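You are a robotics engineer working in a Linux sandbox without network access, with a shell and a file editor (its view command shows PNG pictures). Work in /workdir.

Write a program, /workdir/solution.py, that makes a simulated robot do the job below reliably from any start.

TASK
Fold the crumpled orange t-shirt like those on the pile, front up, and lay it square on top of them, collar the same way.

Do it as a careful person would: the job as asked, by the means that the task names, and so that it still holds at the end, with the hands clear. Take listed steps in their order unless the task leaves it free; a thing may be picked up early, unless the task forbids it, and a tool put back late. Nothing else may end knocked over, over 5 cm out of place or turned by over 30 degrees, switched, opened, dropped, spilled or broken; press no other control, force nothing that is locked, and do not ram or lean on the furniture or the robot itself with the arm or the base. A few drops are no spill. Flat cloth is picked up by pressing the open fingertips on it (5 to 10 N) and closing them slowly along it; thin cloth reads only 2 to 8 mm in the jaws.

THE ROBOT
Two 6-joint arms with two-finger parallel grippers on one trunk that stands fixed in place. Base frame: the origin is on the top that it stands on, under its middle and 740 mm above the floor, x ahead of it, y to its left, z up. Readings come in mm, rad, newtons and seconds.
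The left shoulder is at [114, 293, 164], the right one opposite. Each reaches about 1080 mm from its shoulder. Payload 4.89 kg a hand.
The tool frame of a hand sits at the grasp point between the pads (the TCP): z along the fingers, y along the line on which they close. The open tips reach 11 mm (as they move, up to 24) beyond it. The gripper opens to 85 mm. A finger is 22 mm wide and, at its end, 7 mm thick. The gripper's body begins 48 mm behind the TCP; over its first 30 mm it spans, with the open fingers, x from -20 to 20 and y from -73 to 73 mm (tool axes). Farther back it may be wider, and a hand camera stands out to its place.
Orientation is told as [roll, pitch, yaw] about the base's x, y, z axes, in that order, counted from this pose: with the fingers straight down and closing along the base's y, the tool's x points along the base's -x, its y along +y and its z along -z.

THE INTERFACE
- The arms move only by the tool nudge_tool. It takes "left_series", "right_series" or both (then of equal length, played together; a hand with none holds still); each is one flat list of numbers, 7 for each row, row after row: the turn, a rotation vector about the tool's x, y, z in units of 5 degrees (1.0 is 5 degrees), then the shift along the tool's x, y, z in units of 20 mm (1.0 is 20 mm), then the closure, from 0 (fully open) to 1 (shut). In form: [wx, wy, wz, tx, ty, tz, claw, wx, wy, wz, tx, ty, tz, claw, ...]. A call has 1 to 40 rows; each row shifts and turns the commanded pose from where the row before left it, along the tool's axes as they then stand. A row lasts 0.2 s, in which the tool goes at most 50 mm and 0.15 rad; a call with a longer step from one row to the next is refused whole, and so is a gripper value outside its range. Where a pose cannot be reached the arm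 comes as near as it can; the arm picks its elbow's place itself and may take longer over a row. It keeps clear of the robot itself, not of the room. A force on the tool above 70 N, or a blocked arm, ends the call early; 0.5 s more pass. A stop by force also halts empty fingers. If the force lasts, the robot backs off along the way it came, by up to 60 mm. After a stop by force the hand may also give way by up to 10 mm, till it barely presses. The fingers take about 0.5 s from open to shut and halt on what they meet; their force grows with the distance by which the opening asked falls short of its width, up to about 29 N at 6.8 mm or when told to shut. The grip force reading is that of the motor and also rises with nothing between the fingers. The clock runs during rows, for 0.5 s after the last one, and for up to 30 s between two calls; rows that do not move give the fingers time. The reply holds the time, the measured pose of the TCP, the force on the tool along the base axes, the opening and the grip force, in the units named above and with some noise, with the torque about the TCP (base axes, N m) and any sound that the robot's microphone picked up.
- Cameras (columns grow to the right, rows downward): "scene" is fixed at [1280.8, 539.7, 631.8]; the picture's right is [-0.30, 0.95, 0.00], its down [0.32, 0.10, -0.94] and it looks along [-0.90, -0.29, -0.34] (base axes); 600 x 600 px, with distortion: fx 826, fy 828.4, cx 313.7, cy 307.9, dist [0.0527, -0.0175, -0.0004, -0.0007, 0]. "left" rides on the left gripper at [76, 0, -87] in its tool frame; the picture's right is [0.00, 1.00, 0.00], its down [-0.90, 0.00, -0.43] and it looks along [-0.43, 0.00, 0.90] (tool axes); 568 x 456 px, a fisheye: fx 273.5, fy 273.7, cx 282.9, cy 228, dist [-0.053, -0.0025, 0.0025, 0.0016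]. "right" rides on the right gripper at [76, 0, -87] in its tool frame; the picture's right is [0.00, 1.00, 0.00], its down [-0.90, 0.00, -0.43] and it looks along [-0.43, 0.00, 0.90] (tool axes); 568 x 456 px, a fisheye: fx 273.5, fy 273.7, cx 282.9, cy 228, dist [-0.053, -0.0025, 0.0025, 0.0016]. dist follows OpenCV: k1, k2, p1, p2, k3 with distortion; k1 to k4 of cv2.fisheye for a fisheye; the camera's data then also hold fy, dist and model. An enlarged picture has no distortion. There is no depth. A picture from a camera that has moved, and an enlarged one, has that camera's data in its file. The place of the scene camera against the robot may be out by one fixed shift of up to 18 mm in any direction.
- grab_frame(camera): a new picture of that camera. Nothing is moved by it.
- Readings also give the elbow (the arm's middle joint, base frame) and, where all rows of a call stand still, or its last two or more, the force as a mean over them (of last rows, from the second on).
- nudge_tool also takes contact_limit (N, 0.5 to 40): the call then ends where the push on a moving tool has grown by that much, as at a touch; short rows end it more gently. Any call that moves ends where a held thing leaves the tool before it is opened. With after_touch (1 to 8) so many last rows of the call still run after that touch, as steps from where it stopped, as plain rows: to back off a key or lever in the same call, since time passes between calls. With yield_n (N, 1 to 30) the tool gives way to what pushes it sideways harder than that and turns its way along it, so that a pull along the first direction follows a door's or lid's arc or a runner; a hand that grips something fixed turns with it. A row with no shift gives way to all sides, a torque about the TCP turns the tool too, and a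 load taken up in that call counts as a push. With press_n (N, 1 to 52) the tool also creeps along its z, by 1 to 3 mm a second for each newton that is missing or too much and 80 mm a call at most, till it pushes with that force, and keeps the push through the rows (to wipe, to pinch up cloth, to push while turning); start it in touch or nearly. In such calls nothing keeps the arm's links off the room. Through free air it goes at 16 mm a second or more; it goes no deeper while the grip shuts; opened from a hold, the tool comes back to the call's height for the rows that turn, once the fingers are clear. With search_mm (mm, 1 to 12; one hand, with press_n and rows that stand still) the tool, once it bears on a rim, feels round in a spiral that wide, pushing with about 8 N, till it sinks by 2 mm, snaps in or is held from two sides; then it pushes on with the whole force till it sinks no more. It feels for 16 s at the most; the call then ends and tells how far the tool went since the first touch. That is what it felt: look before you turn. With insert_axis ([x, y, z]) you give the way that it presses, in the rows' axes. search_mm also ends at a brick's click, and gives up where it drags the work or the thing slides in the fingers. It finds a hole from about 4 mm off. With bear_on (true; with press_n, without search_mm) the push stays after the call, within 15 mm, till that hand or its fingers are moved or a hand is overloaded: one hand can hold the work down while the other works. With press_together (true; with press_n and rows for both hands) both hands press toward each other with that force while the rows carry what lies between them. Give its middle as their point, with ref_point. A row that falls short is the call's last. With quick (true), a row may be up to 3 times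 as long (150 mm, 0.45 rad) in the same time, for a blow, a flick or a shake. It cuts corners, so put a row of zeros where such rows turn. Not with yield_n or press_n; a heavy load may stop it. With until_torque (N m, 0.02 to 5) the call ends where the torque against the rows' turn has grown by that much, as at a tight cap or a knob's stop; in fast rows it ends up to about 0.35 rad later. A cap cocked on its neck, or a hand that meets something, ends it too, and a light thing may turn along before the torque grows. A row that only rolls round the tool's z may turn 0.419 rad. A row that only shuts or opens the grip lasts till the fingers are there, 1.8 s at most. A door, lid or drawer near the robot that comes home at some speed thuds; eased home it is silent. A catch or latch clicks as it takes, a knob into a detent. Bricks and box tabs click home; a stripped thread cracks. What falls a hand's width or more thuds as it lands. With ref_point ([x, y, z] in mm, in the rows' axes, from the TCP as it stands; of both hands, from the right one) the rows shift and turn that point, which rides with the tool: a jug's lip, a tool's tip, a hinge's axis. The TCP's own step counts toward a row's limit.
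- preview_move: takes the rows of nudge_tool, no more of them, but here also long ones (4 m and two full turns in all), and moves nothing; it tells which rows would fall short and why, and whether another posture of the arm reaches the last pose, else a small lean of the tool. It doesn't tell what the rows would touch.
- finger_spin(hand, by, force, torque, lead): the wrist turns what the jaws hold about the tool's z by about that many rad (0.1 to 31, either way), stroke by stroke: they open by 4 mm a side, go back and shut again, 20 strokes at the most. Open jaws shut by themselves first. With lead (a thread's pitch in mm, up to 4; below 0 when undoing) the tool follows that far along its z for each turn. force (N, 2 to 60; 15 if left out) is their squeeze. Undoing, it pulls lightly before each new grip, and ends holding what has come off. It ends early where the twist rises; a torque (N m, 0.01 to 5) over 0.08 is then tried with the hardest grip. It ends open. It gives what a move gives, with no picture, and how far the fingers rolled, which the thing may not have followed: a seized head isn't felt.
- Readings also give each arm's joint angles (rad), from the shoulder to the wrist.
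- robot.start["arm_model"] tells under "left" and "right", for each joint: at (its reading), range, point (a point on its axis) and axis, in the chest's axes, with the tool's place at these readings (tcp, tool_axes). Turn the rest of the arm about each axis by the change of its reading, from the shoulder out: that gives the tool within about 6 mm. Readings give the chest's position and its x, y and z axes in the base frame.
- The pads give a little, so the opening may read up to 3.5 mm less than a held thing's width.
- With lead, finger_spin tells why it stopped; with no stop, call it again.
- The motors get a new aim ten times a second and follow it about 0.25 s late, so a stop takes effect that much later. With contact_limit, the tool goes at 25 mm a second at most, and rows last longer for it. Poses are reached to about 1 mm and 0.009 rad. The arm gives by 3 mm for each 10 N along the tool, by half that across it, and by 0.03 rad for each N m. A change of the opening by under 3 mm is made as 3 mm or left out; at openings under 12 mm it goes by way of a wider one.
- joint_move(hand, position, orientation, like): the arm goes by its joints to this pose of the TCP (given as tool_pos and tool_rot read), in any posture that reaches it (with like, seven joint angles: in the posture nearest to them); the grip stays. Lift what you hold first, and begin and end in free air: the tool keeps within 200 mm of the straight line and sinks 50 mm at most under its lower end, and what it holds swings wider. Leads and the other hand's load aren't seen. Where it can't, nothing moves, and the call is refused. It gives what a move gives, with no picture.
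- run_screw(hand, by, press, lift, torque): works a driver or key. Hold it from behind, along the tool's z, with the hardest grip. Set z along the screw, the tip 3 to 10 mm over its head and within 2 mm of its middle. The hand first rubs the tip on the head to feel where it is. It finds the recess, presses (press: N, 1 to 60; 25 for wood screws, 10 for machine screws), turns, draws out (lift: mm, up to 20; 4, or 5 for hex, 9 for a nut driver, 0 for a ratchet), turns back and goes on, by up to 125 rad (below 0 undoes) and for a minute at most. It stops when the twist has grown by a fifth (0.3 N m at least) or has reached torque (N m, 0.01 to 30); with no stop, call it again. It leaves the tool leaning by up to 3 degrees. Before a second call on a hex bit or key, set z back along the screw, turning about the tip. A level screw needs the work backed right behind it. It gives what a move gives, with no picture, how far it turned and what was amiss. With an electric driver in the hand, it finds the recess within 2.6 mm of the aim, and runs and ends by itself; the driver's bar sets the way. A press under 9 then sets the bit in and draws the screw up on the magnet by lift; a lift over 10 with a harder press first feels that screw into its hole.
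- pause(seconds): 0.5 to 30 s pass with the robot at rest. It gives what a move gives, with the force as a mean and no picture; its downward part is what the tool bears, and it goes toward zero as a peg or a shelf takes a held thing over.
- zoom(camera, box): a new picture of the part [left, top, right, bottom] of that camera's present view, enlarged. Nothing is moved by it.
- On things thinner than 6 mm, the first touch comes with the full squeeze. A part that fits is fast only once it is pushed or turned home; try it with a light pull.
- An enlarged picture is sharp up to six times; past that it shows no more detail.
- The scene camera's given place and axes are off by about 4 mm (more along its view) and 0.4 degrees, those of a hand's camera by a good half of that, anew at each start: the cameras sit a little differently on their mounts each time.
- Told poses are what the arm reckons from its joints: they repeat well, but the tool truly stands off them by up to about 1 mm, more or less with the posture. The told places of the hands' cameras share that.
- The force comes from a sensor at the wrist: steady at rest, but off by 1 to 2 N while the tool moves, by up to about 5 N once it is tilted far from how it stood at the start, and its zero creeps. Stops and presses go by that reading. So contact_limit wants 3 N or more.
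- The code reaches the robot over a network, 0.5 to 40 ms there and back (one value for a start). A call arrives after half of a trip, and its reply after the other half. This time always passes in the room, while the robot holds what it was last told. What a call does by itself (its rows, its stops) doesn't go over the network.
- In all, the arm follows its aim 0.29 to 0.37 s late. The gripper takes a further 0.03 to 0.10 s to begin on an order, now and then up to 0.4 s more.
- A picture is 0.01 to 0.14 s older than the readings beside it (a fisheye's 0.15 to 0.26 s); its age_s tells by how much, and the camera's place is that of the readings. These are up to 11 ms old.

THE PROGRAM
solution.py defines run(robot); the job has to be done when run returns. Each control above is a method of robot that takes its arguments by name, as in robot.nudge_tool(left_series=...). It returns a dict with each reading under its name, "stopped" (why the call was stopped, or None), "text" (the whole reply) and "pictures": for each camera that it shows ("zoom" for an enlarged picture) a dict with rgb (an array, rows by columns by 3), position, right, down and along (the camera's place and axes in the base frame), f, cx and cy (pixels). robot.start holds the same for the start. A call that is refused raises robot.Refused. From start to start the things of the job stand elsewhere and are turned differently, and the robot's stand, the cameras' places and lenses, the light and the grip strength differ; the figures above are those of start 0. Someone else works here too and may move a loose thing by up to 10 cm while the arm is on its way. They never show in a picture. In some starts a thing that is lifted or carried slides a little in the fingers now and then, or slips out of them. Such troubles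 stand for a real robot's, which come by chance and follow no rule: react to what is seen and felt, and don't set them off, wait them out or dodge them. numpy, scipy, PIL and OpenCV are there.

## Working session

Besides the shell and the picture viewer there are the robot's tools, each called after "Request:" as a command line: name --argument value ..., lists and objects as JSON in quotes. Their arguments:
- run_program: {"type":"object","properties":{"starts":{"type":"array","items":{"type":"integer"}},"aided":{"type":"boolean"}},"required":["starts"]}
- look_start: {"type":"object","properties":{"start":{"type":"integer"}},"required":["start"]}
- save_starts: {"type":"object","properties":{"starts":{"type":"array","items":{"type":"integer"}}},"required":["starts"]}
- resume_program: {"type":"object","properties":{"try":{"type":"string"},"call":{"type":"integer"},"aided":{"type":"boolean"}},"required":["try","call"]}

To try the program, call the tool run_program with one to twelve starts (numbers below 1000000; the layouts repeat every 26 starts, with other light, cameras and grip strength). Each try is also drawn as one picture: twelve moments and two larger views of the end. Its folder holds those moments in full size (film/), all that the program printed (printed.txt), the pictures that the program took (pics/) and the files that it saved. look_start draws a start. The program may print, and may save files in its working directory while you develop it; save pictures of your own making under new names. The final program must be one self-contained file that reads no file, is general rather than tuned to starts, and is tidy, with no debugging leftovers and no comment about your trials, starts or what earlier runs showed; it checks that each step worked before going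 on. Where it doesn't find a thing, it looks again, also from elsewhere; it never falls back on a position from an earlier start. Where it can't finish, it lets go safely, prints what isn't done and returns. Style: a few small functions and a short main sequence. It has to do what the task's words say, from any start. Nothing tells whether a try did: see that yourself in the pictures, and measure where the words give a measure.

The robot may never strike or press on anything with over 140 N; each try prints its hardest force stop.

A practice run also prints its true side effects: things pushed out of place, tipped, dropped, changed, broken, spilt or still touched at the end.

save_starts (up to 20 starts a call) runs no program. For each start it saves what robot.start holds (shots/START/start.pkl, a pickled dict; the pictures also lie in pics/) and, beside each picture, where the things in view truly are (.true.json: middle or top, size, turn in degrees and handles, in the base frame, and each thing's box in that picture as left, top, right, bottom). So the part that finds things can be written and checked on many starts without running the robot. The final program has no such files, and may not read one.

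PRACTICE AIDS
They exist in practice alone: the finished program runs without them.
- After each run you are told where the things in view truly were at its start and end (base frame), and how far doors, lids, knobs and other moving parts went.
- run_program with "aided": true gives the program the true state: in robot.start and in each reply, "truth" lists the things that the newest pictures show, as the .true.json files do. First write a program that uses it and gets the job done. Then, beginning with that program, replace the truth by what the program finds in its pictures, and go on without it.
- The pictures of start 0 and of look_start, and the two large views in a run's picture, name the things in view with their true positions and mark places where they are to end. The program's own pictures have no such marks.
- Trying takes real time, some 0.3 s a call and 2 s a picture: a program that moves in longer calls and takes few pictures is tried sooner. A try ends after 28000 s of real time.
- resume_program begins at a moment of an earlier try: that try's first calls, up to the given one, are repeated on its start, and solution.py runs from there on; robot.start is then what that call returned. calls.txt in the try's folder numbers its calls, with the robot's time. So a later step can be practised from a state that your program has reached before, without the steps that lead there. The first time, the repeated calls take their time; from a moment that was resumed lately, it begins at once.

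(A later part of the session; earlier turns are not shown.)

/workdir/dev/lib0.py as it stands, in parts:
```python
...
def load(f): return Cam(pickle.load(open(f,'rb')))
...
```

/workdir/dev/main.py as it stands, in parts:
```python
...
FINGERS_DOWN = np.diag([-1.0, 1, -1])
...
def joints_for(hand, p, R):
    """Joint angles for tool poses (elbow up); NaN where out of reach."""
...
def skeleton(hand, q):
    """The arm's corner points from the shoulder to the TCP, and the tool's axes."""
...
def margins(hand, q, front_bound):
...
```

```bash
cd /workdir && cat src/d_steps.py
```

```text
# ---------------------------------------------------------------- handling cloth

HANG_HEIGHT, TIP_HEIGHT = 1020, 300
DIAGONAL = 745
BODY_WIDTH = 465
PILE_HEIGHT = 39
K = dict(h=285, lift=22, rho=122, lean=0, w=50, inset=20)


def outward(hand, point):
    """The level direction in which the arm stretches to reach a point."""
    offset = at(point, 0) * mirror(hand) - at(SHOULDER, 0)
    angle = np.arctan2(offset[1], offset[0]) - np.arcsin(min(1, WRIST_OFFSET / norm(offset)))
    return vec(np.cos(angle), np.sin(angle), 0) * mirror(hand)


def reaching(hand, point, rise, spin=0):
    """The tool's axes with the fingers raised from straight down toward where the arm stretches."""
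    out = outward(hand, point)
    return tilted(turn(EZ, spin * SIDE[hand]) @ tool_axes(-EZ, -out), out, rise)


def tip_reach(opening):
    return 24 - 57.15 * (1 - np.sqrt(1 - ((opening / 2 - 5) / 57.15) ** 2))


def tips_at(point, axes, opening, height):
    """The goal that has the fingertips at a height over a point of the bench."""
    return Goal(at(point, height + 11 * abs(axes[2, 0])) - axes[:, 2] * tip_reach(opening), axes, opening)


def pinch_options(camera_side):
    """The tool's axes that set both fingertips down alike, the most upright first."""
    upright = tool_axes(-EZ, at(camera_side, 0))
    return [tilted(upright, camera_side, angle) for angle in (0, 10, -10, 20, -20, 30, -30, 40, -40)]


def column(point):
    return [at(point, 30), at(point, 130)]


def pinch_axes(arms, hand, point, camera_side):
    return arms.roomiest(hand, column(point), pinch_options(camera_side))


def pinch(arms, spots, opening=45, floor=0):
    """Presses the open fingertips on the cloth and shuts them slowly; spots holds each hand's point and axes."""
    def level(height):
        return {hand: tips_at(*spot, opening, floor + height) for hand, spot in spots.items()}

    arms.move(flight(level(100)), Leg(level(25)), Leg(level(5), step=12))
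    heights = {hand: floor + 5 + np.clip((arms.force(hand)[2] - 7) * 0.4 - 1, -4.5, 8) for hand in spots}
    arms.move(*[Leg({hand: tips_at(*spot, width, heights[hand] + 0.3 * (row % 2)) for hand, spot in spots.items()})
                for row, width in enumerate(np.linspace(opening, SHUT, 6))])
    require(all(map(arms.holds, spots)), "the fingers did not catch the cloth")


def release(arms, hands, opening=40):
    """Opens the fingers and draws them back."""
    def back(distance, rise):
        return {hand: Goal(arms.position(hand) - distance * arms.axes(hand)[:, 2] + rise * EZ, arms.axes(hand), opening)
                for hand in hands}

    arms.move(Leg(back(3, 0), rows=3), Leg(back(6, 0)), Leg(arms.fitted(back(45, 10)), 25), Leg(arms.fitted(back(60, 40))))


def stretch(arms, most):
    """Draws the hands apart until the cloth between them is taut."""
    direction = unit(arms.position("left") - arms.position("right"))
    goals = {hand: Goal(arms.position(hand) + SIDE[hand] * direction * most / 2) for hand in HANDS}
    arms.move(Leg(goals, step=4), contact_limit=3.5)
    require(all(map(arms.holds, HANDS)), "the shirt slipped out of a hand")
    return arms.span()


def held_out(arms, x, z, span, lean=0, toe=0, slant=0, y=0):
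    """Goals that hold a line of the shirt along y. The fingers lean toward the robot and toe in toward each other."""
    half = vec(0, np.sqrt(span ** 2 - slant ** 2), slant) / 2
    changes = sorted(product(range(-24, 25, 8), repeat=2), key=norm)
    goals = {}
    for hand, side in SIDE.items():
        point = vec(x, y, z + abs(slant) / 2) + side * half
        options = [tilted(tilted(tool_axes(-EZ, side * EY), -side * EY, toe + a), -EX, lean + b) for a, b in changes]
        goals[hand] = Goal(point, arms.roomiest(hand, point, options, 15, alone=True))
    return goals


def overhead(hand, x=380, y=190, z=430, lean=15):
    return Goal(vec(x, SIDE[hand] * y, z), tilted(FINGERS_DOWN, -EX, lean), OPEN)


def look_down(arms, **where):
    arms.move(flight({hand: overhead(hand, **where) for hand in HANDS}), rest(0.4))
    return [arms.look(hand) for hand in HANDS]


def between_arms(found):
    return next((patch for patch in found if abs(patch.centre[1]) < 480), None)


def find_shirt(arms, z=8):
    for where in ({}, dict(x=430, y=240, z=470, lean=5)):
        shirt = between_arms(patches(look_down(arms, **where), z))
        if shirt:
            return shirt
    raise Setback("the shirt is not in sight")


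# ---------------------------------------------------------------- the steps

def survey(arms):
    """The pile and the bench's front edge."""
    arms.move(Leg({hand: overhead(hand) for hand in HANDS}, 80))
    views = look_down(arms)
    side_views = look_down(arms, x=425, y=690, z=440, lean=20)
    piles = [patch for view in side_views for patch in patches([view], 30)
             if abs(patch.centre[1] - view.position[1]) < 230]
    require(piles, "the pile is not in sight")
    pile = folded_shape(max(piles, key=lambda patch: len(patch.stripes)))
    edge = bench_edge(views + [side_views[0 if pile.centre[1] > 0 else 1]])
    if edge:
        arms.front_bound = 900
    return pile, edge or 420


def loose_tip(arms, shirt, edge):
    """A hand and a spot for the tip of cloth that sticks out farthest within reach."""
    reach = norm(shirt.outline - shirt.centre)
    peaks = np.flatnonzero(reach == ndi.maximum_filter1d(reach, 21, mode="wrap"))
    for tip in shirt.outline[peaks[np.argsort(-reach[peaks])]]:
        out = unit(tip - shirt.points[norm(shirt.points - tip) < 90].mean(0))
        point = shirt.points[norm(shirt.points - tip) < 50].mean(0)
        options = pinch_options(out) + pinch_options(-out)
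        for hand, axes in product(HANDS, options):
            if point[0] < edge - 15 and arms.room(hand, column(point), axes, alone=True) > 8:
                return hand, point, options
    raise Setback("no edge of the shirt is within reach")


def watch_pose(hand, axis, bearing):
    """The free hand's pose that has its camera level and aimed at a vertical line."""
    direction = at(heading(-SIDE[hand] * bearing), 0)
    axes = tool_axes(direction - 0.45 * EZ, -EZ)
    return Goal(at(axis, TIP_HEIGHT) - 350 * direction - axes @ CAMERA_MOUNT, axes, OPEN)


def pick_up(arms, edge):
    """Pinches a loose tip of the shirt, and tells which hand has it."""
    hand, point, options = loose_tip(arms, find_shirt(arms), edge)
    arms.move(flight({OTHER[hand]: overhead(OTHER[hand], x=450, y=400, z=400, lean=0)}))
    axes = arms.roomiest(hand, column(point), options)
    arms.move(flight({hand: tips_at(point, axes, 70, 190)}))
    pinch(arms, {hand: (point, axes)}, 70)
    arms.move(Leg({hand: Goal(arms.position(hand) + 150 * EZ)}))
    return hand


def hang(arms, hand, edge):
    """Lifts the shirt until it hangs free and still."""
    point = vec(np.clip(edge - 90, 260, 300), SIDE[hand] * 120, HANG_HEIGHT)
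    goal = Goal(point, reaching(hand, point, 95, 150 * np.sign(arms.joints(hand)[0, 5])))
    arms.move(flight({hand: goal}, eased=True), flight({OTHER[hand]: watch_pose(OTHER[hand], point, 126)}), rest(1.2))
    require(arms.holds(hand), "the shirt slipped out of the hand")


def reach_for_corner(arms, hand, top):
    views = []
    for bearing in (126, 98):
        arms.move(flight({hand: watch_pose(hand, top, bearing)}), rest(0.2))
        views.append(arms.look(hand))
    point = lowest_corner(views, top)
    options = [turn(EZ, swing * SIDE[hand]) @ reaching(hand, point, rise)
               for rise in (100, 85, 70) for swing in (0, 15, -15, 30, -30, 45, -45)]
    axes = max(options, key=lambda a: min(arms.room(hand, [point, point - 110 * a[:, 2] - 45 * EZ], a), 25))
    arms.move(flight({hand: Goal(point - 110 * axes[:, 2] - 45 * EZ, axes)}), rest(0.4))
    point = lowest_corner([views[-1], arms.look(hand)], top)
    arms.move(Leg({hand: Goal(point - 30 * axes[:, 2] - 45 * EZ)}, 40), Leg({hand: Goal(point)}, 30))
    arms.move(Leg({hand: Goal(point + 3 * EZ, None, SHUT)}), Leg({hand: Goal(point + 9 * EZ)}, rows=2))


def take_lowest_corner(arms, holder):
    hand = OTHER[holder]
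    for _ in range(3):
        reach_for_corner(arms, hand, arms.position(holder))
        if arms.holds(hand):
            return
        arms.move(Leg({hand: Goal(arms.position(hand) - 110 * arms.axes(hand)[:, 2] - 45 * EZ, None, OPEN)}))
    raise Setback("the fingers did not catch the hanging corner")


def spread_diagonal(arms, edge):
    """Takes the lowest corner, hand after hand, until the shirt is held by two opposite ones."""
    holder = pick_up(arms, edge)
    for _ in range(4):
        hang(arms, holder, edge)
        take_lowest_corner(arms, holder)
        span = arms.span()
        arms.move(flight(held_out(arms, 300, 620, span - 100, 10, 15), 80), Leg(held_out(arms, 300, 620, span + 10, 10, 15)))
        if stretch(arms, 110) > DIAGONAL:
            return
        arms.move(Leg({holder: Goal(opening=OPEN)}, rows=3), flight({holder: overhead(holder, x=400, y=520, z=500, lean=0)}))
        holder = OTHER[holder]
    raise Setback("the shirt does not come untangled")


def take_shoulder(arms, edge):
    """Lays the shoulders down; the left hand changes over from its sleeve to the other shoulder."""
    span = arms.span() - 4
    slope = dict(span=span, toe=15, slant=-0.45 * span, y=50)
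    arms.move(Leg(held_out(arms, 160, 300, lean=40, **slope)), rest(0.4), Leg(held_out(arms, min(edge - 40, 400), 50, **slope), 35))
    sleeve = arms.position("left")
    release(arms, ["left"])
    arms.move(flight({"left": overhead("left", x=340, y=130, z=400)}), rest(0.4))
    shirt = between_arms(patches([arms.look("left")], 5))
    require(shirt, "the shirt is not in sight")
    rim = shirt.points[shirt.points[:, 0] < shirt.points[:, 0].min() + 60]
    require(np.ptp(rim[:, 1]) > 220, "the shirt is held the wrong way round")
    point = shirt.end(vec(300, sleeve[1] - 0.63 * span), -EX[:2]) + 24 * EX[:2]
    pinch(arms, {"left": (point, pinch_axes(arms, "left", point, -EX[:2]))})


def lift_side(arms, span):
    arms.move(Leg({hand: Goal(at(arms.position(hand), max(200, arms.position(hand)[2]))) for hand in HANDS}),
              flight(held_out(arms, 330, 610, span, 0, 10), 70))
    return stretch(arms, 150) - 3


def lay_open(arms, edge, span):
    """Lays the shirt toward the robot, so that its free side lies flat along the bench's edge."""
    edge, inner = min(edge, 465), 135
    low = BODY_WIDTH - 35 - (edge - 25 - inner)
    arms.move(Leg(held_out(arms, edge + 70, 560, span, -15)), Leg(held_out(arms, edge + 60, 410, span)),
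              Leg(held_out(arms, inner, low, span, 58, -15), 35), Leg(held_out(arms, inner + 50, 65, span - 10, 55, -15), 35))
    release(arms, HANDS)


def side_line(shirt, inset):
    """The ends of the line that runs at a distance inside the side that lies flat."""
    outer = shirt.end(shirt.centre - 100 * EY[:2], EX[:2])
    hem = shirt.end(outer - 70 * EX[:2], -EY[:2])
    side = np.array([shirt.end(hem + distance * EY[:2], EX[:2], 3) for distance in range(50, 330, 20)])
    slope, offset = np.polyfit(side[:, 1], side[:, 0], 1)
    up, through = unit(vec(slope, 1)), vec(offset - inset, 0)
    return {"left": shirt.end(through, up, 3) - 22 * up, "right": shirt.end(through, -up, 3) + 20 * up}


def pinch_line(arms, ends, cameras=None):
    def room(pair):
        joints = [joints_for(hand, column(ends[hand]), [axes] * 2) for hand, axes in zip(HANDS, pair)]
        each = [clearance(hand, q, arms.front_bound) for hand, q in zip(HANDS, joints)]
        return min(np.min(each), np.nan_to_num(clearance_between(*joints)).min(), 28)

    options = [pinch_options(unit(ends[hand] - ends[OTHER[hand]]) if cameras is None else cameras) for hand in HANDS]
    pairs = sorted(product(*options), key=lambda pair: pair[0][2, 2] + pair[1][2, 2])
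    pinch(arms, {hand: (ends[hand], axes) for hand, axes in zip(HANDS, max(pairs, key=room))})


def take_fold_line(arms, edge, width):
    """Turns the shirt over from side to side until its front is up, and pinches the first fold line."""
    span = 570
    for _ in range(3):
        lay_open(arms, edge, lift_side(arms, span))
        shirt = find_shirt(arms)
        front_up = len(shirt.stripes) > 250
        pinch_line(arms, side_line(shirt, (BODY_WIDTH - width) / 2 if front_up else 28))
        if front_up:
            return
        span = arms.span() + 15
    raise Setback("the shirt's front does not show")


def fold_sides(arms, edge, width):
    """Hangs the shirt from one fold line and lays it down in a zigzag, with both sides under it."""
    span = lift_side(arms, arms.span() + 15)
    inner = np.clip(edge - 15 - width, 115, 150)
    arms.move(Leg(held_out(arms, inner + 270, width + 270, span, 0, 0)), Leg(held_out(arms, inner + 120, width + 120, span, 35, -10), 35),
              Leg(held_out(arms, inner, width, span, 60, -15), 35), Leg(held_out(arms, inner + 100, width - 80, span, 45, -10), 35),
              Leg(held_out(arms, inner + width, 32, span, 40, 0), 35))
    release(arms, HANDS)


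def fold_half(arms, length):
    """Lifts the strip along the cross fold and lays it down again with the hem's part under it."""
    strip = find_shirt(arms, 15)
    shape = folded_shape(strip)
    up, out = -shape.collar, left_of(shape.collar)
    middle = shape.centre + up * (shape.length / 2 - length)
    pinch_line(arms, {"left": strip.end(middle, out) - 25 * out, "right": strip.end(middle, -out) + 25 * out}, -out)
    start = {hand: arms.pose(hand) for hand in HANDS}

    def shifted(ahead, z, lean=0):
        return {hand: Goal(at(pose.position[:2] + ahead * up, z), tilted(pose.axes, up, lean))
                for hand, pose in start.items()}

    height = K["h"]
    arms.move(Leg(shifted(20, 70), 30), Leg(shifted(height - 35, height, 10), 40))
    arms.move(Leg(shifted(2 * height - shape.length, 40, 35), 35))
    release(arms, HANDS)


def corners_of(shape):
    return shape.centre + np.array([[1, 1], [1, -1], [-1, -1], [-1, 1]]) @ [
        shape.collar * shape.length / 2, left_of(shape.collar) * shape.width / 2]


def rotated(offsets, degrees):
    return offsets @ turn(EZ, degrees)[:2, :2].T


def towing_path(shape, grip, pile, foot):
    """The places and turns of a grip that tows a folded shirt, like a cart, round an arm's foot onto the pile."""
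    arm = grip - shape.centre
    swing = (bearing_of(pile.collar) - bearing_of(shape.collar) + 180) % 360 - 180
    first, last = unit(arm), rotated(unit(arm), swing)
    behind = K["rho"] ** 2 / norm(arm)
    start, end = shape.centre - behind * first, pile.centre - behind * last
    rim = np.linspace(corners_of(shape), np.roll(corners_of(shape), 1, 0), 12)[1:-1].reshape(-1, 2) - grip
    t = np.linspace(0, 1, 37)

    def plan(a, b):
        axle = CubicHermiteSpline([0, 1], [start, end], norm(end - start) * np.array([a * first, b * last]))
        ahead = unit(axle(t, 1))
        places = axle(t) + (behind + norm(arm)) * ahead
        turns = (bearing_of(ahead.T) - bearing_of(first) + 180) % 360 - 180
        swept = np.array([place + rotated(rim, angle) for place, angle in zip(places, turns)])
        steering = np.degrees(np.arccos((unit(np.diff(places, axis=0)) * ahead[1:]).sum(1).min()))
        cost = swept[..., 0].max() + 10 * max(0, 80 - norm(swept - foot).min()) + 10 * max(0, steering - 40)
        return cost, places, turns

    return min((plan(a, b) for a, b in product(np.arange(0.5, 1.7, 0.1), repeat=2)), key=lambda p: p[0])[1:]


def stack(arms, pile):
    packet = find_shirt(arms, 20)
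    shape = folded_shape(packet)
    hand = "left" if pile.centre[1] > 0 else "right"
    out = -left_of(shape.collar)
    grip = packet.end(shape.centre + SIDE[hand] * 80 * shape.collar, out) - K["inset"] * out
    places, turns = towing_path(shape, grip, pile, (SHOULDER * mirror(hand))[:2])
    axes = tool_axes(-EZ, at(SIDE[hand] * shape.collar, 0))
    outline = corners_of(pile).astype(np.float32)
    legs = []
    for place, angle in zip(places, turns):
        height = np.interp(cv2.pointPolygonTest(outline, tuple(place), True), [-170, -70], [12, PILE_HEIGHT + K["lift"]])
        legs.append(Leg({hand: tips_at(place, turn(EZ, angle) @ tilted(axes, -out, K["lean"]), SHUT, height)}, 25))
    free = OTHER[hand]
    arms.move(flight({hand: tips_at(grip, axes, K["w"], 150), free: overhead(free, x=400, y=250, z=430)}))
    pinch(arms, {hand: (grip, axes)}, K["w"], 3)
    for i in range(0, 37, 6):
        arms.move(*legs[i:i + 6])
        if i in (12, 24):
            post = vec(*((480, SIDE[hand] * 230, 330) if i == 12 else (470, SIDE[hand] * 420, 330)))
            arms.move(flight({free: Goal(post, reaching(free, post, 48))}), rest(0.2))
        if i >= 12:
            arms.look(free)
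    arms.move(Leg({hand: tips_at(places[-1], arms.axes(hand), SHUT, PILE_HEIGHT + 10)}))
    release(arms, [hand])
    arms.move(flight({free: overhead(free), hand: overhead(hand, x=425, y=690, z=480, lean=20)}), rest(0.4))
    arms.look(hand)


def run(robot):
    arms = Arms(robot)
    pile, edge = survey(arms)
    spread_diagonal(arms, edge)
    take_shoulder(arms, edge)
    take_fold_line(arms, edge, 283)
    fold_sides(arms, edge, 283)
    fold_half(arms, 350)
    stack(arms, pile)
```

```bash
cd /workdir && cat dev/exp.py; echo ------; cat dev/hooks.py; echo -----; cat dev/build.sh; echo ----; cat dev/fake.py; echo ---; cat dev/fres.py; ls dev runs; nproc
```

```text
STAGES = []; TRACED = ['folded_shape']
def resumed(robot, bound=900):
    arms = Arms(robot); arms.front_bound = bound
    arms.opening = {h: SHUT if arms.state[h + '_width'] < 12 else min(85, arms.state[h + '_width']) for h in HANDS}
    return arms
def roll_half(robot, arms, length, z, A, inset=30):
    strip = find_shirt(arms, 15)
    shape = folded_shape(strip)
    up, out = -shape.collar, left_of(shape.collar)
    middle = shape.centre + up * (shape.length / 2 - length)
    pinch_line(arms, {"left": strip.end(middle, out) - inset * out, "right": strip.end(middle, -out) + inset * out}, -out)
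    start = {hand: arms.pose(hand) for hand in HANDS}
    def shifted(ahead, z, lean=0):
        return arms.fitted({hand: Goal(at(pose.position[:2] + ahead * up, z), tilted(pose.axes, up, lean)) for hand, pose in start.items()})
    arms.move(Leg(shifted(40, 60), 30), Leg(shifted(0.65 * A, 0.6 * z, -5), 45), Leg(shifted(A, z, 10), 45),
              Leg(shifted(0.45 * A, 0.85 * z, 25), 85), Leg(shifted(70, 140, 20), 55), Leg(shifted(10, 36, 0), 40)); robot.grab_frame('scene')
    return Rectangle(middle + up * (length / 2 + 3), up, length + 4, shape.width)
def post(arms, free='right'):
    p = vec(470, 380, 330); arms.move(flight({free: Goal(p, reaching(free, p, 48), OPEN)}), rest(0.2)); arms.look(free)
def tow(robot, arms, shape, pile, two, early, lift):
    release(arms, ['left'] if two else HANDS)
    arms.move(flight({'left': overhead('left', y=230), **({} if two else {'right': overhead('right', y=250)})}), rest(0.4))
    packet = between_arms(patches([arms.look('left')], 20))
    out = -left_of(shape.collar)
    grip = packet.end(shape.centre + 55 * shape.collar, out) - 22 * out
    places, turns = towing_path(shape, grip, pile, vec(60, 420))
    if early:
        swing = turns[-1]; t = np.linspace(0, 1, 37); T = [0, .38, .66, .82, 1]
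        C = np.array([shape.centre, [326, 200], [324, 470], [310, 600], pile.centre])
        turns = np.interp(t, T, [0, swing - 8, swing - 8, swing - 6, swing])
        places = np.array([[np.interp(u, T, C[:, 0]), np.interp(u, T, C[:, 1])] + rotated(grip - shape.centre, a) for u, a in zip(t, turns)])
    axes = tool_axes(-EZ, at(shape.collar, 0))
    pinch(arms, {'left': (grip, axes)}, 60, 2)
    r0 = arms.pose('right'); outline = corners_of(pile).astype(np.float32); legs = []; last = 0
    for i, (place, angle) in enumerate(zip(places, turns)):
        height = np.interp(cv2.pointPolygonTest(outline, tuple(place), True), [-150, -50], [12, PILE_HEIGHT + lift])
        g = {'left': tips_at(place, turn(EZ, angle) @ axes, SHUT, height)}
        q = place + rotated(r0.position[:2] - grip, angle); far = norm(q - SHOULDER[:2])
        if two and far < 1030:
            g['right'] = tips_at(q, tilted(turn(EZ, angle) @ r0.axes, outward('right', q), np.interp(far, [800, 1030], [0, 42])), SHUT, 14); last = i
        legs.append(Leg(arms.fitted(g) if len(g) == 2 else g, 28))
    if not two: last = 16
    arms.move(*legs[:8]); robot.grab_frame('scene'); arms.move(*legs[8:14]); robot.grab_frame('scene')
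    arms.move(*legs[14:last + 1]); robot.grab_frame('scene')
    if two: release(arms, ['right'])
    post(arms)
    if last < 24: arms.move(*legs[last + 1:26]); arms.look('right'); last = 25
    arms.move(*legs[last + 1:]); arms.look('right')
    arms.move(Leg({'left': tips_at(places[-1], arms.axes('left'), SHUT, PILE_HEIGHT + 10)}))
    release(arms, ['left'])
    arms.move(flight({'left': overhead('left', x=425, y=720, z=440, lean=20)}), rest(0.4))
    arms.look('left'); arms.look('right')
def experiment(robot, k):
    n = int(os.environ.get('RUN') or re.findall(r'(\d+)_start', os.getcwd())[0]) % 3
    _log('variant', n, time.strftime('%X'))
    arms = resumed(robot)
    arms.move(Leg({h: Goal(arms.position(h) - 130 * EY) for h in HANDS}, 25)); release(arms, HANDS)
    shape = roll_half(robot, arms, 354, *[(285, 410), (255, 430), (305, 390)][n])
    tow(robot, arms, shape, Rectangle(vec(264, 725), heading(181), 354, 282), *[(False, False, 22), (True, True, 45), (True, False, 22)][n])
------


# ================================================================ development hooks
import os, re, time, pickle, traceback, functools
np.set_printoptions(suppress=True, precision=1, linewidth=200)
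def _log(*a):
    with open('log.txt', 'a') as f: print(*a, file=f)
class _Spy:
    def __init__(s, robot):
        s.r = robot; s.start = robot.start; s.Refused = robot.Refused; s.n = 0; s.calls = 0; s.t0 = time.time(); s.stage = ''
        if 'left_tool_pos' not in s.start: s.start = s.pause(seconds=0.5)
        s.st = s.start
    def truth(s, d):
        return next((t for t in d.get('truth', []) if t['name'] == 'orange t-shirt'), None)
    def note(s, tag, st, hands=HANDS):
        s.st = st; s.calls += 1
        extra = [l[:120] for l in st['text'].split('\n') if not l.startswith(('time', 'left_', 'right_', 'chest', 'left joints allow', 'right joints allow', 'stop', 'hardest'))]
        _log(f"  #{s.calls} {tag} t={st['time']} r={time.time()-s.t0:.0f}", *[f"{h[0].upper()}{np.round(st[h+'_tool_pos']).astype(int)} F{np.array(st[h+'_contact_force'])} w{st[h+'_width']}" for h in hands], (st['stopped'] or '')[:90], *extra)
        return st
    def nudge_tool(s, **a):
        hands = [h for h in HANDS if h + '_series' in a]
        st = s.note(f"mv{len(a[hands[0]+'_series'])//7}", s.r.nudge_tool(**a), hands)
        if s.stage in FILM and len(a[hands[0]+'_series']) > 56: s.grab_frame('scene')
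        return st
    def pause(s, **a): return s.note('pause', s.r.pause(**a))
    def joint_move(s, **a): return s.note('jm', s.r.joint_move(**a))
    def keep(s, r, key, name):
        s.calls += 1
        d = dict(r['pictures'][key]); t = d['truth'] = s.truth(r); d['things'] = r.get('truth')
        d['tcp'] = {h: (np.array(s.st[h + '_tool_pos']), np.array(s.st[h + '_tool_rot'])) for h in HANDS}
        pickle.dump(d, open(f'p{s.n:02d}_{name}_{s.stage}.pkl', 'wb'))
        _log(f'  #{s.calls} p{s.n:02d} {name}', *([np.array(t['own_corners'] + [t['neck']]).astype(int).tolist(), t['top_z']] if t and name != 'right' else [])); s.n += 1
        return r
    def grab_frame(s, camera): return s.keep(s.r.grab_frame(camera=camera), camera, camera)
    def zoom(s, **a): return s.keep(s.r.zoom(**a), 'zoom', 'zoom')
def _trace(name, stage):
    f = globals().get(name)
    if f is None: return
    @functools.wraps(f)
    def g(*a, **k):
        if stage: _log('==', name); _spy.stage = name
        r = f(*a, **k)
        if r is not None: _log(' ', name, '->', re.sub(r'\s+', ' ', re.sub(r'np\.float\d+|array', '', re.sub(r'(\.\d)\d+', r'\1', str(r))))[:200])
        return r
    globals()[name] = g
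_is_clear = Arms.is_clear
def _why(self, paths):
    ok = _is_clear(self, paths)
    if not ok:
        Q = {h: self.joints(h) for h in HANDS}; self.why = []
        for h, path in paths.items():
            Q[h] = joints_for(h, [p.position for p in path], [p.axes for p in path])
            m = {k: np.nan_to_num(v, nan=-999) for k, v in margins(h, Q[h], self.front_bound).items()}; k = min(m, key=lambda k: m[k].min()); i = m[k].argmin()
            self.why.append((h, k, round(m[k][i]), f'{i}/{len(path)}', path[i].position, Q[h][i]))
        self.why.append(('between', clearance_between(*Q.values()).min())); _spy.why = self.why
    return ok
Arms.is_clear = _why
_require = require
def require(condition, trouble):
    if not condition: _log('  !!', trouble, *(getattr(_spy, 'why', []) if 'no room' in trouble else []))
    _require(condition, trouble)
FILM = ()
_run = run
def run(robot):
    global _spy
    _spy = _Spy(robot)
    for n in STAGES: _trace(n, True)
    for n in TRACED: _trace(n, False)
    try: experiment(_spy, int(re.findall(r'start(\d+)', os.getcwd())[0]))
    except Exception: _log(traceback.format_exc()[-700:])
    _log('END', _spy.st['time'])
-----
#!/bin/bash
cd /workdir; cat src/[a-z]_*.py > dev/main.py; cat dev/main.py dev/hooks.py dev/exp.py > solution.py
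----
"""kinematic stand-in with crude pictures, for checking that the program's moves pass the guards"""
import sys,os,pickle,json,importlib; sys.path.insert(0,'/workdir/dev'); sys.path.insert(0,'/workdir')
import numpy as np, cv2
from scipy.spatial.transform import Rotation as Rot
from lib0 import Cam,unit,vec,R0
HANDS=('left','right'); norm=np.linalg.norm
def edge_of(k):
    k%=26; return 685 if k in(11,23) else 315 if k==4 else 365 if k==19 else 410 if k in(0,6,8,12,14,15,18,22,25) else 465
HALF=np.array([(0,20),(72,0),(195,50),(370,170),(285,290),(237,280),(237,690)],float); SH=np.vstack([HALF,HALF[:0:-1]*[-1,1]])
def rect(u,a,b): return np.array([(-u,a),(u,a),(u,b),(-u,b)],float)
def stripes(u): return [rect(u,194,227),rect(u,249,282)]
class Fake:
    Refused=ValueError
    def __init__(s,k,S):
        j=k if os.path.exists(f'/workdir/shots/{k}') else k%26
        s.start=pickle.load(open(f'/workdir/shots/{j}/start.pkl','rb')); s.heap=json.load(open(f'/workdir/shots/{j}/pics/000_scene.true.json'))['things'][0]
        s.st=dict(s.start); s.st['text']=''; s.S=S; s.E=edge_of(k); s.rays={}; s.last=None; s.stage=None; s.opened=0
    def pose(s,h): return np.array(s.st[h+'_tool_pos']),Rot.from_euler('xyz',s.st[h+'_tool_rot']).as_matrix()@R0
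    def sync(s):
        if s.stage!=s.S._spy.stage: s.stage=s.S._spy.stage; s.opened=0
    def nudge_tool(s,**a):
        s.sync(); st=s.st=dict(s.st); hs=[h for h in HANDS if h+'_series' in a]; rows={h:np.reshape(a[h+'_series'],(-1,7)) for h in hs}; n=len(rows[hs[0]]); assert n<=40
        lim=(150,.45) if a.get('quick') else (50,.15)
        for i in range(n):
            if 'contact_limit' in a and len(hs)==2 and norm(s.pose('left')[0]-s.pose('right')[0])>{'take_lowest_corner':785}.get(s.stage,630): break
            for h in hs:
                p,R=s.pose(h); r=rows[h][i]
                assert norm(r[3:6])*20<=lim[0] and norm(np.radians(r[:3]*5))<=lim[1] and 0<=r[6]<=1,r
                p=p+R@r[3:6]*20; R=R@Rot.from_rotvec(np.radians(r[:3]*5)).as_matrix()
                if st[h+'_width']==4 and r[6]<.9: s.opened+=1
                st[h+'_tool_pos']=p; st[h+'_tool_rot']=Rot.from_matrix(R@R0).as_euler('xyz'); st[h+'_width']=round(max(4,85*(1-r[6])),1)
        st['time']=round(st['time']+n*.2+.6,1)
        return st
    def pause(s,seconds): s.st['time']+=seconds; return s.st
    def shapes(s):
        E=min(s.E,480); out=[]
        def put(poly,st,o,d,z): d=unit(d); A=np.array([[-d[1],d[0]],d]); out.append((poly@A+o,[x@A+o for x in st],z))
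        if s.E<600: put(rect(140,0,355),stripes(141),vec(s.E-378,724),vec(1,.02),38)
        else: put(rect(140,0,355),stripes(141),vec(311,-654),vec(-1,.02),38)
        g=s.stage
        inner=np.clip(E-298,115,150)
        if g in('survey','pick_up') and max(s.pose(h)[0][2] for h in HANDS)<800: out.append((np.array(s.heap['corners'])[:,:2],[],5))
        if g=='take_shoulder': put(SH,stripes(145),vec(215,120),vec(.97,-.24),5)
        if g in('fold_sides','lay_open'): put(np.maximum(SH,[-20,-99]),[np.maximum(x,[30,-99]) for x in stripes(145)]*(s.opened>2),vec(min(E,465)-257,340),vec(0,-1),5)
        if g=='fold_half' and not s.opened: put(rect(141,0,665),stripes(142),vec(inner+141,345),vec(0.01,-1),15)
        elif g in('fold_half','stack') and not (g=='stack' and s.opened): put(rect(141,0,355),stripes(142),vec(inner+141,255),vec(0.01,-1),20)
        return out
    def grab_frame(s,camera):
        s.sync(); d=dict(s.start['pictures'][camera])
        if camera=='scene': return {'pictures':{camera:d}}
        p,R=s.pose(camera); d.update(position=p+R@vec(76,0,-87),right=R[:,1],down=R@unit([-.9,0,-.43]),along=R@unit([-.43,0,.9]))
        c=Cam(d)
        if camera not in s.rays: s.rays[camera]=c.ray(np.dstack(np.indices(d['rgb'].shape[:2])[::-1]))@c.A.T
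        v=s.rays[camera]@c.A; im=np.zeros(v.shape,np.uint8)+150
        def on(z): return (c.p+v*((z-c.p[2])/np.minimum(v[...,2:],-1e-3)))[...,:2]
        if s.E<600: im[on(0)[...,0]<s.E]=180
        for poly,st,z in s.shapes():
            T=np.zeros((2400,2400),np.uint8); cv2.fillPoly(T,[(poly+1200).astype(np.int32)],1)
            for x in st: cv2.fillPoly(T,[(x+1200).astype(np.int32)],2)
            m=cv2.remap(T,np.clip(on(z)+1200,-5,3000).astype(np.float32),None,cv2.INTER_NEAREST); im[m==1]=(220,115,68); im[m==2]=210
        for h in HANDS:
            q=s.pose(h)[0]
            if q[2]>800:
                for t in np.arange(0,400,6.):
                    P=q+vec(-70+t*.15,-np.sign(q[1])*(35-t*.05),-742+t); cv2.circle(im,tuple(c.project(P).astype(int).tolist()),int((4+min(t*.5,60))*273/norm(P-c.p)),(150,75,45),-1)
        d['rgb']=im; return {'pictures':{camera:d}}
if __name__=='__main__':
    import solution
    for k in sys.argv[1:]:
        importlib.reload(solution)
        d=f'/tmp/f_start{k}'; os.system(f'rm -rf {d}; mkdir -p {d}'); os.chdir(d); r=Fake(int(k),solution); solution.run(r)
        L=open('log.txt').read().split('\n'); print(k,r.E,r.stage,L[-2],*[l for l in L if '!!' in l or ('Error' in l)][-2:])
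---
# dry run of a resume experiment: fres.py start stage Lx Ly Lz Rx Ry Rz held shift
import sys,os; sys.path.insert(0,'/workdir/dev')
from fake import *
import solution as S
k=int(sys.argv[1]); d=f'/tmp/f_start{k}'; os.system(f'rm -rf {d}; mkdir -p {d}'); os.chdir(d); r=Fake(k,S)
P=pickle.load(open(sys.argv[2],'rb'))['tcp']
for h in HANDS: r.st[h+'_tool_pos'],r.st[h+'_tool_rot']=P[h]; r.st[h+'_width']=float(sys.argv[3])
r.start=r.st; seq=eval(sys.argv[4])
def shapes():
    L,x,y,a=seq[min(len(seq)-1,max(0,(r.opened-2*(float(sys.argv[3])<9))//2))]; d=-vec(np.cos(np.radians(a)),np.sin(np.radians(a))); A=np.array([[-d[1],d[0]],d]); o=vec(x,y)
    return [(rect(140,0,355)@[[0,1],[1,0]]+[r.E-378,724],[q@[[0,1],[1,0]]+[r.E-378,724] for q in stripes(141)],38),(rect(141,0,L)@A+o,[q@A+o for q in stripes(142)],15)]
r.shapes=shapes; r.sync=lambda:0
S.run(r); print(''.join(l[:230].rstrip()+'\n' for l in open('log.txt') if ' p' not in l[:9]))
dev:
__pycache__
build.sh
core.py
exp.py
fake.py
fres.py
hooks.py
lib.py
lib0.py
main.py
mont.py
sheet.py
show.sh
tops.py
zs.py

runs:
003_start11
005_start0
006_start1008
007_start1008
007_start18
007_start26
008_start10
008_start1008
008_start11
008_start18
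008_start22
008_start26
009_start10
009_start1003
009_start1008
009_start1010
009_start1015
009_start14
009_start17
009_start18
009_start22
009_start26
009_start27
009_start6
010_start1
010_start10
010_start1005
010_start1006
010_start1008
010_start1013
010_start17
010_start18
010_start20
010_start26
010_start27
010_start8
011_start1
011_start10
011_start1006
011_start1008
011_start1015
011_start11
011_start14
011_start17
011_start18
011_start26
011_start27
011_start8
012_start1015
013_start1015
014_start1015
015_start1015
016_start1015
2
```

```bash
cd /workdir && cut -c1-200 runs/016_start1015/log.txt | tail -32; ls runs/015_start1015 runs/015_start1015/film; cut -c1-200 runs/015_start1015/log.txt | tail -32; cat dev/sheet.py dev/zs.py dev/tops.py dev/show.sh
```

```text
  #1 mv6 t=120.7 r=29 L[431 189  33] F[-0.2 -0.1 -1.6] w3.1 R[ 431 -451   32] F[-0.2  4.   0.2] w3.1 
  #2 mv7 t=122.9 r=57 L[470 190 119] F[-1.2  2.  -3.7] w39.9 R[ 470 -450  118] F[-0.6  0.   0.1] w39.5 
  #3 mv8 t=125.2 r=62 L[380 190 430] F[ 0.   1.  -0.7] w85.0 R[ 379 -191  430] F[ 0.1 -0.3 -0.3] w85.0 
  #4 p00 left [[229, -454, 2], [336, -435, 2], [233, 84, 17], [339, 59, 1], [309, 208, 2]] 28.0
  #5 p01 right
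  folded_shape -> Rectangle(centre=([ 301., -113.]), collar=([-0., -1.]), length=665.9, width=273.9)
  #6 mv10 t=128.4 r=80 L[ 409 -134   27] F[-0.9 -0.4  0.6] w45.5 R[ 195 -135   28] F[-0.3 -0.3  1. ] w45.1 
  #7 mv6 t=135.9 r=249 L[ 408 -135   29] F[-0.7  1.9  8.5] w8.0 R[ 197 -133   28] F[0.8 0.3 7.8] w3.1 
  #8 mv23 t=141.4 r=426 L[ 407 -124   34] F[-1.7  2.1  5.3] w4.9 R[ 196 -123   34] F[0.1 1.4 2.9] w3.1 
  #9 p02 scene [[212, 46, 1], [314, 48, 1], [224, 85, 34], [332, 76, 24], [306, 200, 2]] 44.0
  #10 mv7 t=143.6 r=480 L[ 407 -123  132] F[-0.5 -0.2 -0.7] w39.5 
  #11 mv8 t=145.9 r=509 L[380 229 431] F[-0.5  1.  -0.8] w85.0 
  #12 p03 left [[212, 46, 1], [314, 48, 1], [223, 85, 34], [331, 77, 23], [306, 200, 2]] 44.0
  #13 mv9 t=148.8 r=546 L[407 100  27] F[-0.3  0.3  4.8] w60.9 
  #14 mv6 t=156.1 r=663 L[408 101  29] F[-2.  -0.2  4.8] w5.9 
  #15 mv8 t=159.7 r=716 L[356 238  36] F[-0.4 -1.9  0. ] w5.2 R[350 -72  36] F[-0.3  0.5  0.2] w3.1 
  #16 p04 scene [[252, 62, 1], [333, 128, 1], [244, 109, 33], [329, 167, 14], [234, 248, 2]] 50.0
  #17 mv12 t=162.9 r=812 L[291 307  35] F[ 0.  -1.8 -0.5] w5.2 R[470  58  38] F[-0.7 -0.4 -0.2] w3.1 
  #18 p05 scene [[308, 101, 1], [337, 202, 1], [276, 135, 33], [310, 232, 14], [185, 243, 2]] 50.0
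  #19 mv23 t=164.2 r=857 L[284 329  36] F[-0.1 -1.3 -0.5] w5.2 R[481 111  38] F[-0.1 -0.5 -0.2] w3.1  left hand out of reach, approached as far as the arm can: row 3 (row 3: the arm would meet the rob
  #20 p06 scene [[319, 124, 1], [337, 226, 2], [282, 156, 34], [308, 254, 15], [180, 254, 2]] 50.0
  #21 mv7 t=166.4 r=925 R[480 110 138] F[ 0.3 -0.3 -0.9] w40.2 
  #22 mv5 t=168.1 r=973 R[470 380 330] F[-1.3 -0.5 -0.9] w85.0 
  #23 p07 right
  #24 mv20 t=169.1 r=1003 L[284 329  36] F[ 0.2 -1.7 -0.4] w5.2  left hand out of reach, approached as far as the arm can: row 1 (row 1: the arm would meet the robot's body; short by 27
  #25 p08 right
  #26 mv11 t=170.0 r=1028 L[284 329  36] F[-0.1 -1.3 -0.6] w5.2  left hand out of reach, approached as far as the arm can: row 1 (row 1: the arm would meet the robot's body; short by 46
  #27 mv8 t=172.4 r=1062 L[284 329 136] F[ 0.3 -0.9 -0.8] w40.2 
  #28 mv9 t=174.9 r=1064 L[424 721 440] F[-0.7  0.6 -1.5] w84.7 
  #29 p09 left [[319, 124, 1], [337, 226, 1], [281, 155, 33], [309, 253, 15], [180, 254, 2]] 47.0
  #30 p10 right
END 174.9
runs/015_start1015:
calls.txt
film
film.png
log.txt
p00_left_.pkl
p01_right_.pkl
p02_scene_.pkl
p03_left_.pkl
p04_scene_.pkl
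p05_scene_.pkl
p06_scene_.pkl
p07_right_.pkl
p08_right_.pkl
p09_right_.pkl
p10_left_.pkl
p11_right_.pkl
pics
printed.txt
solution.py

runs/015_start1015/film:
00_113s.png
01_119s.png
02_125s.png
03_137s.png
04_137s.png
05_144s.png
06_144s.png
07_149s.png
08_151s.png
09_152s.png
10_161s.png
11_166s.png
  #2 mv7 t=122.9 r=86 L[470 190 119] F[-0.9  2.3 -3.3] w39.9 R[ 470 -451  118] F[-0.6  0.   0.1] w39.5 
  #3 mv8 t=125.2 r=90 L[380 191 430] F[-0.3  1.1 -0.5] w85.0 R[ 380 -191  430] F[ 0.7 -0.2 -0.5] w85.0 
  #4 p00 left [[229, -454, 2], [336, -435, 2], [233, 84, 17], [339, 59, 1], [309, 208, 2]] 27.0
  #5 p01 right
  folded_shape -> Rectangle(centre=([ 301., -114.]), collar=([-0., -1.]), length=668.0, width=274.0)
  #6 mv10 t=128.4 r=104 L[ 409 -134   27] F[-1.3  1.1  2.2] w45.5 R[ 196 -133   27] F[-0.3 -0.9  2.6] w45.1 
  #7 mv6 t=131.6 r=158 L[ 408 -134   29] F[-1.5 -0.3  5.8] w4.9 R[ 197 -133   28] F[0.4 0.6 8. ] w3.5 
  #8 mv23 t=137.1 r=436 L[ 407 -125   35] F[-1.2  2.2  8. ] w4.9 R[ 197 -124   34] F[0.4 1.9 3.5] w3.5 
  #9 p02 scene [[220, 108, 2], [324, 122, 5], [229, 82, 30], [328, 84, 11], [308, 201, 2]] 41.0
  #10 mv7 t=139.4 r=501 L[ 408 -123  132] F[-0.7  0.2 -0.8] w39.9 R[ 196 -125  133] F[-0.2 -0.2 -0.7] w39.9 
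  #11 mv8 t=141.7 r=510 L[381 230 430] F[-0.9  0.5 -1.5] w85.0 R[ 379 -249  431] F[-0.5  0.3 -0.4] w85.0 
  #12 p03 left [[221, 109, 2], [323, 123, 3], [230, 88, 30], [327, 88, 10], [309, 202, 2]] 41.0
  #13 mv9 t=144.5 r=540 L[413 103  28] F[-3.2  1.1 11.1] w61.2 
  #14 mv6 t=146.8 r=611 L[414 101  34] F[-4.2 -0.1 13.9] w8.0 
  #15 mv8 t=149.1 r=658 L[442 283  34] F[-0.5 -3.1  7.7] w7.7 
  #16 p04 scene [[294, 186, 2], [373, 250, 1], [314, 176, 30], [395, 227, 10], [314, 317, 2]] 50.0
  #17 mv6 t=151.0 r=708 L[422 425  35] F[-1.1 -2.4  3.1] w7.3 
  #18 p05 scene [[322, 278, 2], [371, 368, 1], [345, 278, 30], [400, 356, 10], [291, 408, 2]] 51.0
  #19 mv3 t=152.4 r=747 L[405 492  62] F[ 0.2 -0.4 -1.1] w7.3 
  #20 p06 scene [[353, 322, 2], [373, 425, 2], [376, 330, 30], [404, 419, 10], [291, 442, 2]] 77.0
  #21 mv10 t=155.2 r=821 R[468 380 329] F[-1.3 -0.8 -0.9] w85.0 
  #22 p07 right
  #23 mv9 t=157.8 r=883 L[340 677  85] F[ 0.7 -1.8 -0.3] w7.3 
  #24 p08 right
  #25 mv11 t=160.7 r=946 L[207 838  84] F[ 0.4 -1.2 -0.2] w6.6 
  #26 p09 right
  #27 mv1 t=161.7 r=967 L[207 838  75] F[-1.4 -0.2  7.2] w6.6 
  #28 mv7 t=163.8 r=998 L[207 837 172] F[-0.5  0.  -0.9] w39.9 
  #29 mv7 t=165.9 r=1003 L[425 722 441] F[-1.   2.  -1.5] w85.0 
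  #30 p10 left [[258, 600, 41], [218, 755, 50], [267, 684, 68], [257, 769, 50], [150, 717, 41]] 88.0
  #31 p11 right
END 165.9
import sys,glob,pickle,cv2,numpy as np,os
# usage: sheet.py run [pattern] [cols] [size]
run=sum([sorted(glob.glob(f'/workdir/runs/{x}')) for x in sys.argv[1].split(',')],[])
pat=sys.argv[2] if len(sys.argv)>2 else 'p*'
cols=int(sys.argv[3]) if len(sys.argv)>3 else 4
S=int(sys.argv[4]) if len(sys.argv)>4 else 420
ims=[]
for r in run:
  for f in sorted(set(sum([glob.glob(f'{r}/{p}.pkl') for p in pat.split(',')],[]))):
    im=pickle.load(open(f,'rb'))['rgb'][:,:,::-1]; k=S/max(im.shape[:2]); im=cv2.resize(im,None,fx=k,fy=k,interpolation=cv2.INTER_AREA)
    im=np.pad(im,((0,S-im.shape[0]),(0,S-im.shape[1]),(0,0)))
    cv2.putText(im,r.split('start')[-1]+' '+os.path.basename(f)[:-4],(4,16),0,0.5,(0,255,255),1); ims.append(im)
cols=min(cols,len(ims))
while len(ims)%cols: ims.append(ims[0]*0)
cv2.imwrite('/workdir/view/a.png',np.vstack([np.hstack(ims[i:i+cols]) for i in range(0,len(ims),cols)]))
import pickle,glob,cv2,numpy as np,sys,os
sys.path.insert(0,'/workdir/dev')
from lib import *
# zs.py runglobs patterns cols size x y z radius : crops round a point
a=sys.argv; cols=int(a[3]); S=int(a[4]); P=np.array([float(v) for v in a[5:8]]); R=float(a[8]); ims=[]
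for r in sum([sorted(glob.glob(f'/workdir/runs/{x}')) for x in a[1].split(',')],[]):
  for f in sorted(set(sum([glob.glob(f'{r}/{p}.pkl') for p in a[2].split(',')],[]))):
    c=load(f); m=c.project(P); k=S/2/(np.arctan(R/np.linalg.norm(P-c.p))*c.d['f'])
    im=cv2.warpAffine(c.d['rgb'][:,:,::-1],np.array([[k,0,S/2-k*m[0]],[0,k,S/2-k*m[1]]]),(S,S),flags=cv2.INTER_CUBIC)
    if c.A[1][2]>0.3: im=im[::-1,::-1].copy()
    cv2.putText(im,os.path.basename(r).replace('start','')+' '+os.path.basename(f)[:3],(4,16),0,.5,(0,255,255)); ims.append(im)
cols=min(cols,len(ims))
while len(ims)%cols: ims.append(ims[0]*0)
cv2.imwrite('/workdir/view/a.png',np.vstack([np.hstack(ims[i:i+cols]) for i in range(0,len(ims),cols)]))
import sys,glob; sys.path.insert(0,'/workdir/dev')
from lib import *
# tops.py runglob pattern cols res [x0 x1 y0 y1 z]
a=sys.argv; cols=int(a[3]); res=float(a[4]); b=[float(x) for x in a[5:]] or [0,560,-450,450,5]
ims=[]
for r in sum([sorted(glob.glob(f'/workdir/runs/{x}')) for x in a[1].split(',')],[]):
  for f in sorted(set(sum([glob.glob(f'{r}/{p}.pkl') for p in a[2].split(',')],[]))):
    c=load(f); im=c.top(b[0:2],b[2:4],b[4],res)[:,:,::-1].copy()
    for x in np.arange(np.ceil(b[0]/100)*100,b[1],100):
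        for y in np.arange(np.ceil(b[2]/100)*100,b[3],100): cv2.drawMarker(im,(int((y-b[2])/res),int((x-b[0])/res)),(255,0,0),0,9 if y==0 else 4)
    t=c.d.get('truth')
    if t:
        for n,p in zip(['H1','H2','S2','S1','N'],t['own_corners']+[t['neck']]):
            q=(int((p[1]-b[2])/res),int((p[0]-b[0])/res)); cv2.circle(im,q,2,(0,255,0),-1); cv2.putText(im,n,q,0,.4,(0,255,0),1)
    cv2.putText(im,r.split('start')[-1]+' '+os.path.basename(f)[:-4],(4,14),0,0.45,(0,255,255),1); ims.append(im)
cols=min(cols,len(ims))
while len(ims)%cols: ims.append(ims[0]*0)
cv2.imwrite('/workdir/view/b.png',np.vstack([np.hstack(ims[i:i+cols]) for i in range(0,len(ims),cols)]))
#!/bin/bash
# show.sh : stacks view/a.png and view/b.png side by side into view/c.png
cd /workdir; python - <<'P'
import cv2,numpy as np
a,b=cv2.imread('view/a.png'),cv2.imread('view/b.png')
W=max(a.shape[1],b.shape[1]); cv2.imwrite('view/c.png',np.vstack([np.pad(x,((0,0),(0,W-x.shape[1]),(0,0))) for x in (a,b)]))
P
```

```bash
cd /workdir && grep -n "out of reach" runs/016_start1015/log.txt | cut -c1-400; cat runs/016_start1015/calls.txt | tail -15 | cut -c1-300; python - <<'P'
import sys; sys.path.insert(0,'dev')
from main import *
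import pickle
d=pickle.load(open('runs/016_start1015/p06_scene_.pkl','rb'))
p,r=d['tcp']['left']; R=Rot.from_euler('xyz',r).as_matrix()@FINGERS_DOWN
for dy in (0,27,54,90):
    q=joints_for('left',p+[0,dy,0],R); print(q.round(2),{k:v.round() for k,v in margins('left',q,900).items()})
print(R.round(2))
print(skeleton('left',joints_for('left',p,R))[0].round())
P
grep -h "out of reach" runs/*/log.txt | cut -c1-260 | head -20
```

```text
21:  #19 mv23 t=164.2 r=857 L[284 329  36] F[-0.1 -1.3 -0.5] w5.2 R[481 111  38] F[-0.1 -0.5 -0.2] w3.1  left hand out of reach, approached as far as the arm can: row 3 (row 3: the arm would meet the robot's body; short by 19
26:  #24 mv20 t=169.1 r=1003 L[284 329  36] F[ 0.2 -1.7 -0.4] w5.2  left hand out of reach, approached as far as the arm can: row 1 (row 1: the arm would meet the robot's body; short by 27
28:  #26 mv11 t=170.0 r=1028 L[284 329  36] F[-0.1 -1.3 -0.6] w5.2  left hand out of reach, approached as far as the arm can: row 1 (row 1: the arm would meet the robot's body; short by 46
81 159.7 s grab_frame
82 162.9 s nudge_tool
83 162.9 s grab_frame
84 164.2 s nudge_tool
85 164.3 s grab_frame
86 166.4 s nudge_tool
87 168.1 s nudge_tool
88 168.2 s grab_frame
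89 169.1 s nudge_tool
90 169.1 s grab_frame
91 170.0 s nudge_tool
92 172.4 s nudge_tool
93 174.9 s nudge_tool
94 174.9 s grab_frame
95 175.0 s grab_frame
[[-0.2  -0.44  2.78  2.33  1.57 -0.32]] {'joint': array([25.]), 'back': array([72.]), 'front': array([568.]), 'table': array([73.]), 'mast': array([165.]), 'foot': array([33.]), 'upper': array([25.]), 'fore': array([83.])}
[[-0.33 -0.5   2.79  2.3   1.57 -0.45]] {'joint': array([20.]), 'back': array([60.]), 'front': array([568.]), 'table': array([73.]), 'mast': array([141.]), 'foot': array([26.]), 'upper': array([18.]), 'fore': array([83.])}
[[-0.46 -0.54  2.8   2.27  1.57 -0.58]] {'joint': array([17.]), 'back': array([58.]), 'front': array([568.]), 'table': array([73.]), 'mast': array([119.]), 'foot': array([21.]), 'upper': array([16.]), 'fore': array([83.])}
[[-0.63 -0.56  2.81  2.25  1.57 -0.75]] {'joint': array([15.]), 'back': array([72.]), 'front': array([568.]), 'table': array([73.]), 'mast': array([103.]), 'foot': array([19.]), 'upper': array([22.]), 'fore': array([83.])}
[[-0.99  0.12 -0.  ]
 [ 0.12  0.99  0.  ]
 [ 0.    0.   -1.  ]]
[[[  60.  420.  164.]
  [  87.  285.  164.]
  [ -92.  249.  548.]
  [-117.  377.  548.]
  [ 161.  433.  278.]
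  [ 186.  309.  278.]
  [ 284.  328.  277.]
  [ 284.  329.   35.]]]
  !! a place is out of reach
  !! a place is out of reach
  #78 mv7 t=150.1 r=1679 L[239  51  70] F[ 1.2 -1.2  1.1] w40.0 R[409  74  86] F[-0.6 -0.3  0. ] w40.4  left hand out of reach, approached as far as the arm can: row 6 (row 6: the arm would meet the robot's body; short by 18
  #14 mv6 t=14.3 r=45 L[70 94 24] F[-0.3 -1.  -0.5] w69.8  left hand out of reach, approached as far as the arm can: row 1 (row 1: the arm would meet the robot's body; short by 5.
  #39 mv24 t=65.3 r=879 L[148 292 182] F[  4.1 -12.9   0.1] w4.5 R[ 145 -285  182] F[-0.2 11.2  0. ] w2.5  left hand out of reach, approached as far as the arm can: row 20 (row 20: the arm would meet the robot's body; short by  right hand out of reach, approac
  #19 mv23 t=164.2 r=857 L[284 329  36] F[-0.1 -1.3 -0.5] w5.2 R[481 111  38] F[-0.1 -0.5 -0.2] w3.1  left hand out of reach, approached as far as the arm can: row 3 (row 3: the arm would meet the robot's body; short by 19
  #24 mv20 t=169.1 r=1003 L[284 329  36] F[ 0.2 -1.7 -0.4] w5.2  left hand out of reach, approached as far as the arm can: row 1 (row 1: the arm would meet the robot's body; short by 27
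  #26 mv11 t=170.0 r=1028 L[284 329  36] F[-0.1 -1.3 -0.6] w5.2  left hand out of reach, approached as far as the arm can: row 1 (row 1: the arm would meet the robot's body; short by 46
```

```bash
cd /workdir && python dev/sheet.py '015*' 'p0[2-9]*,p1*' 4 480
```

```text
(no output)
```

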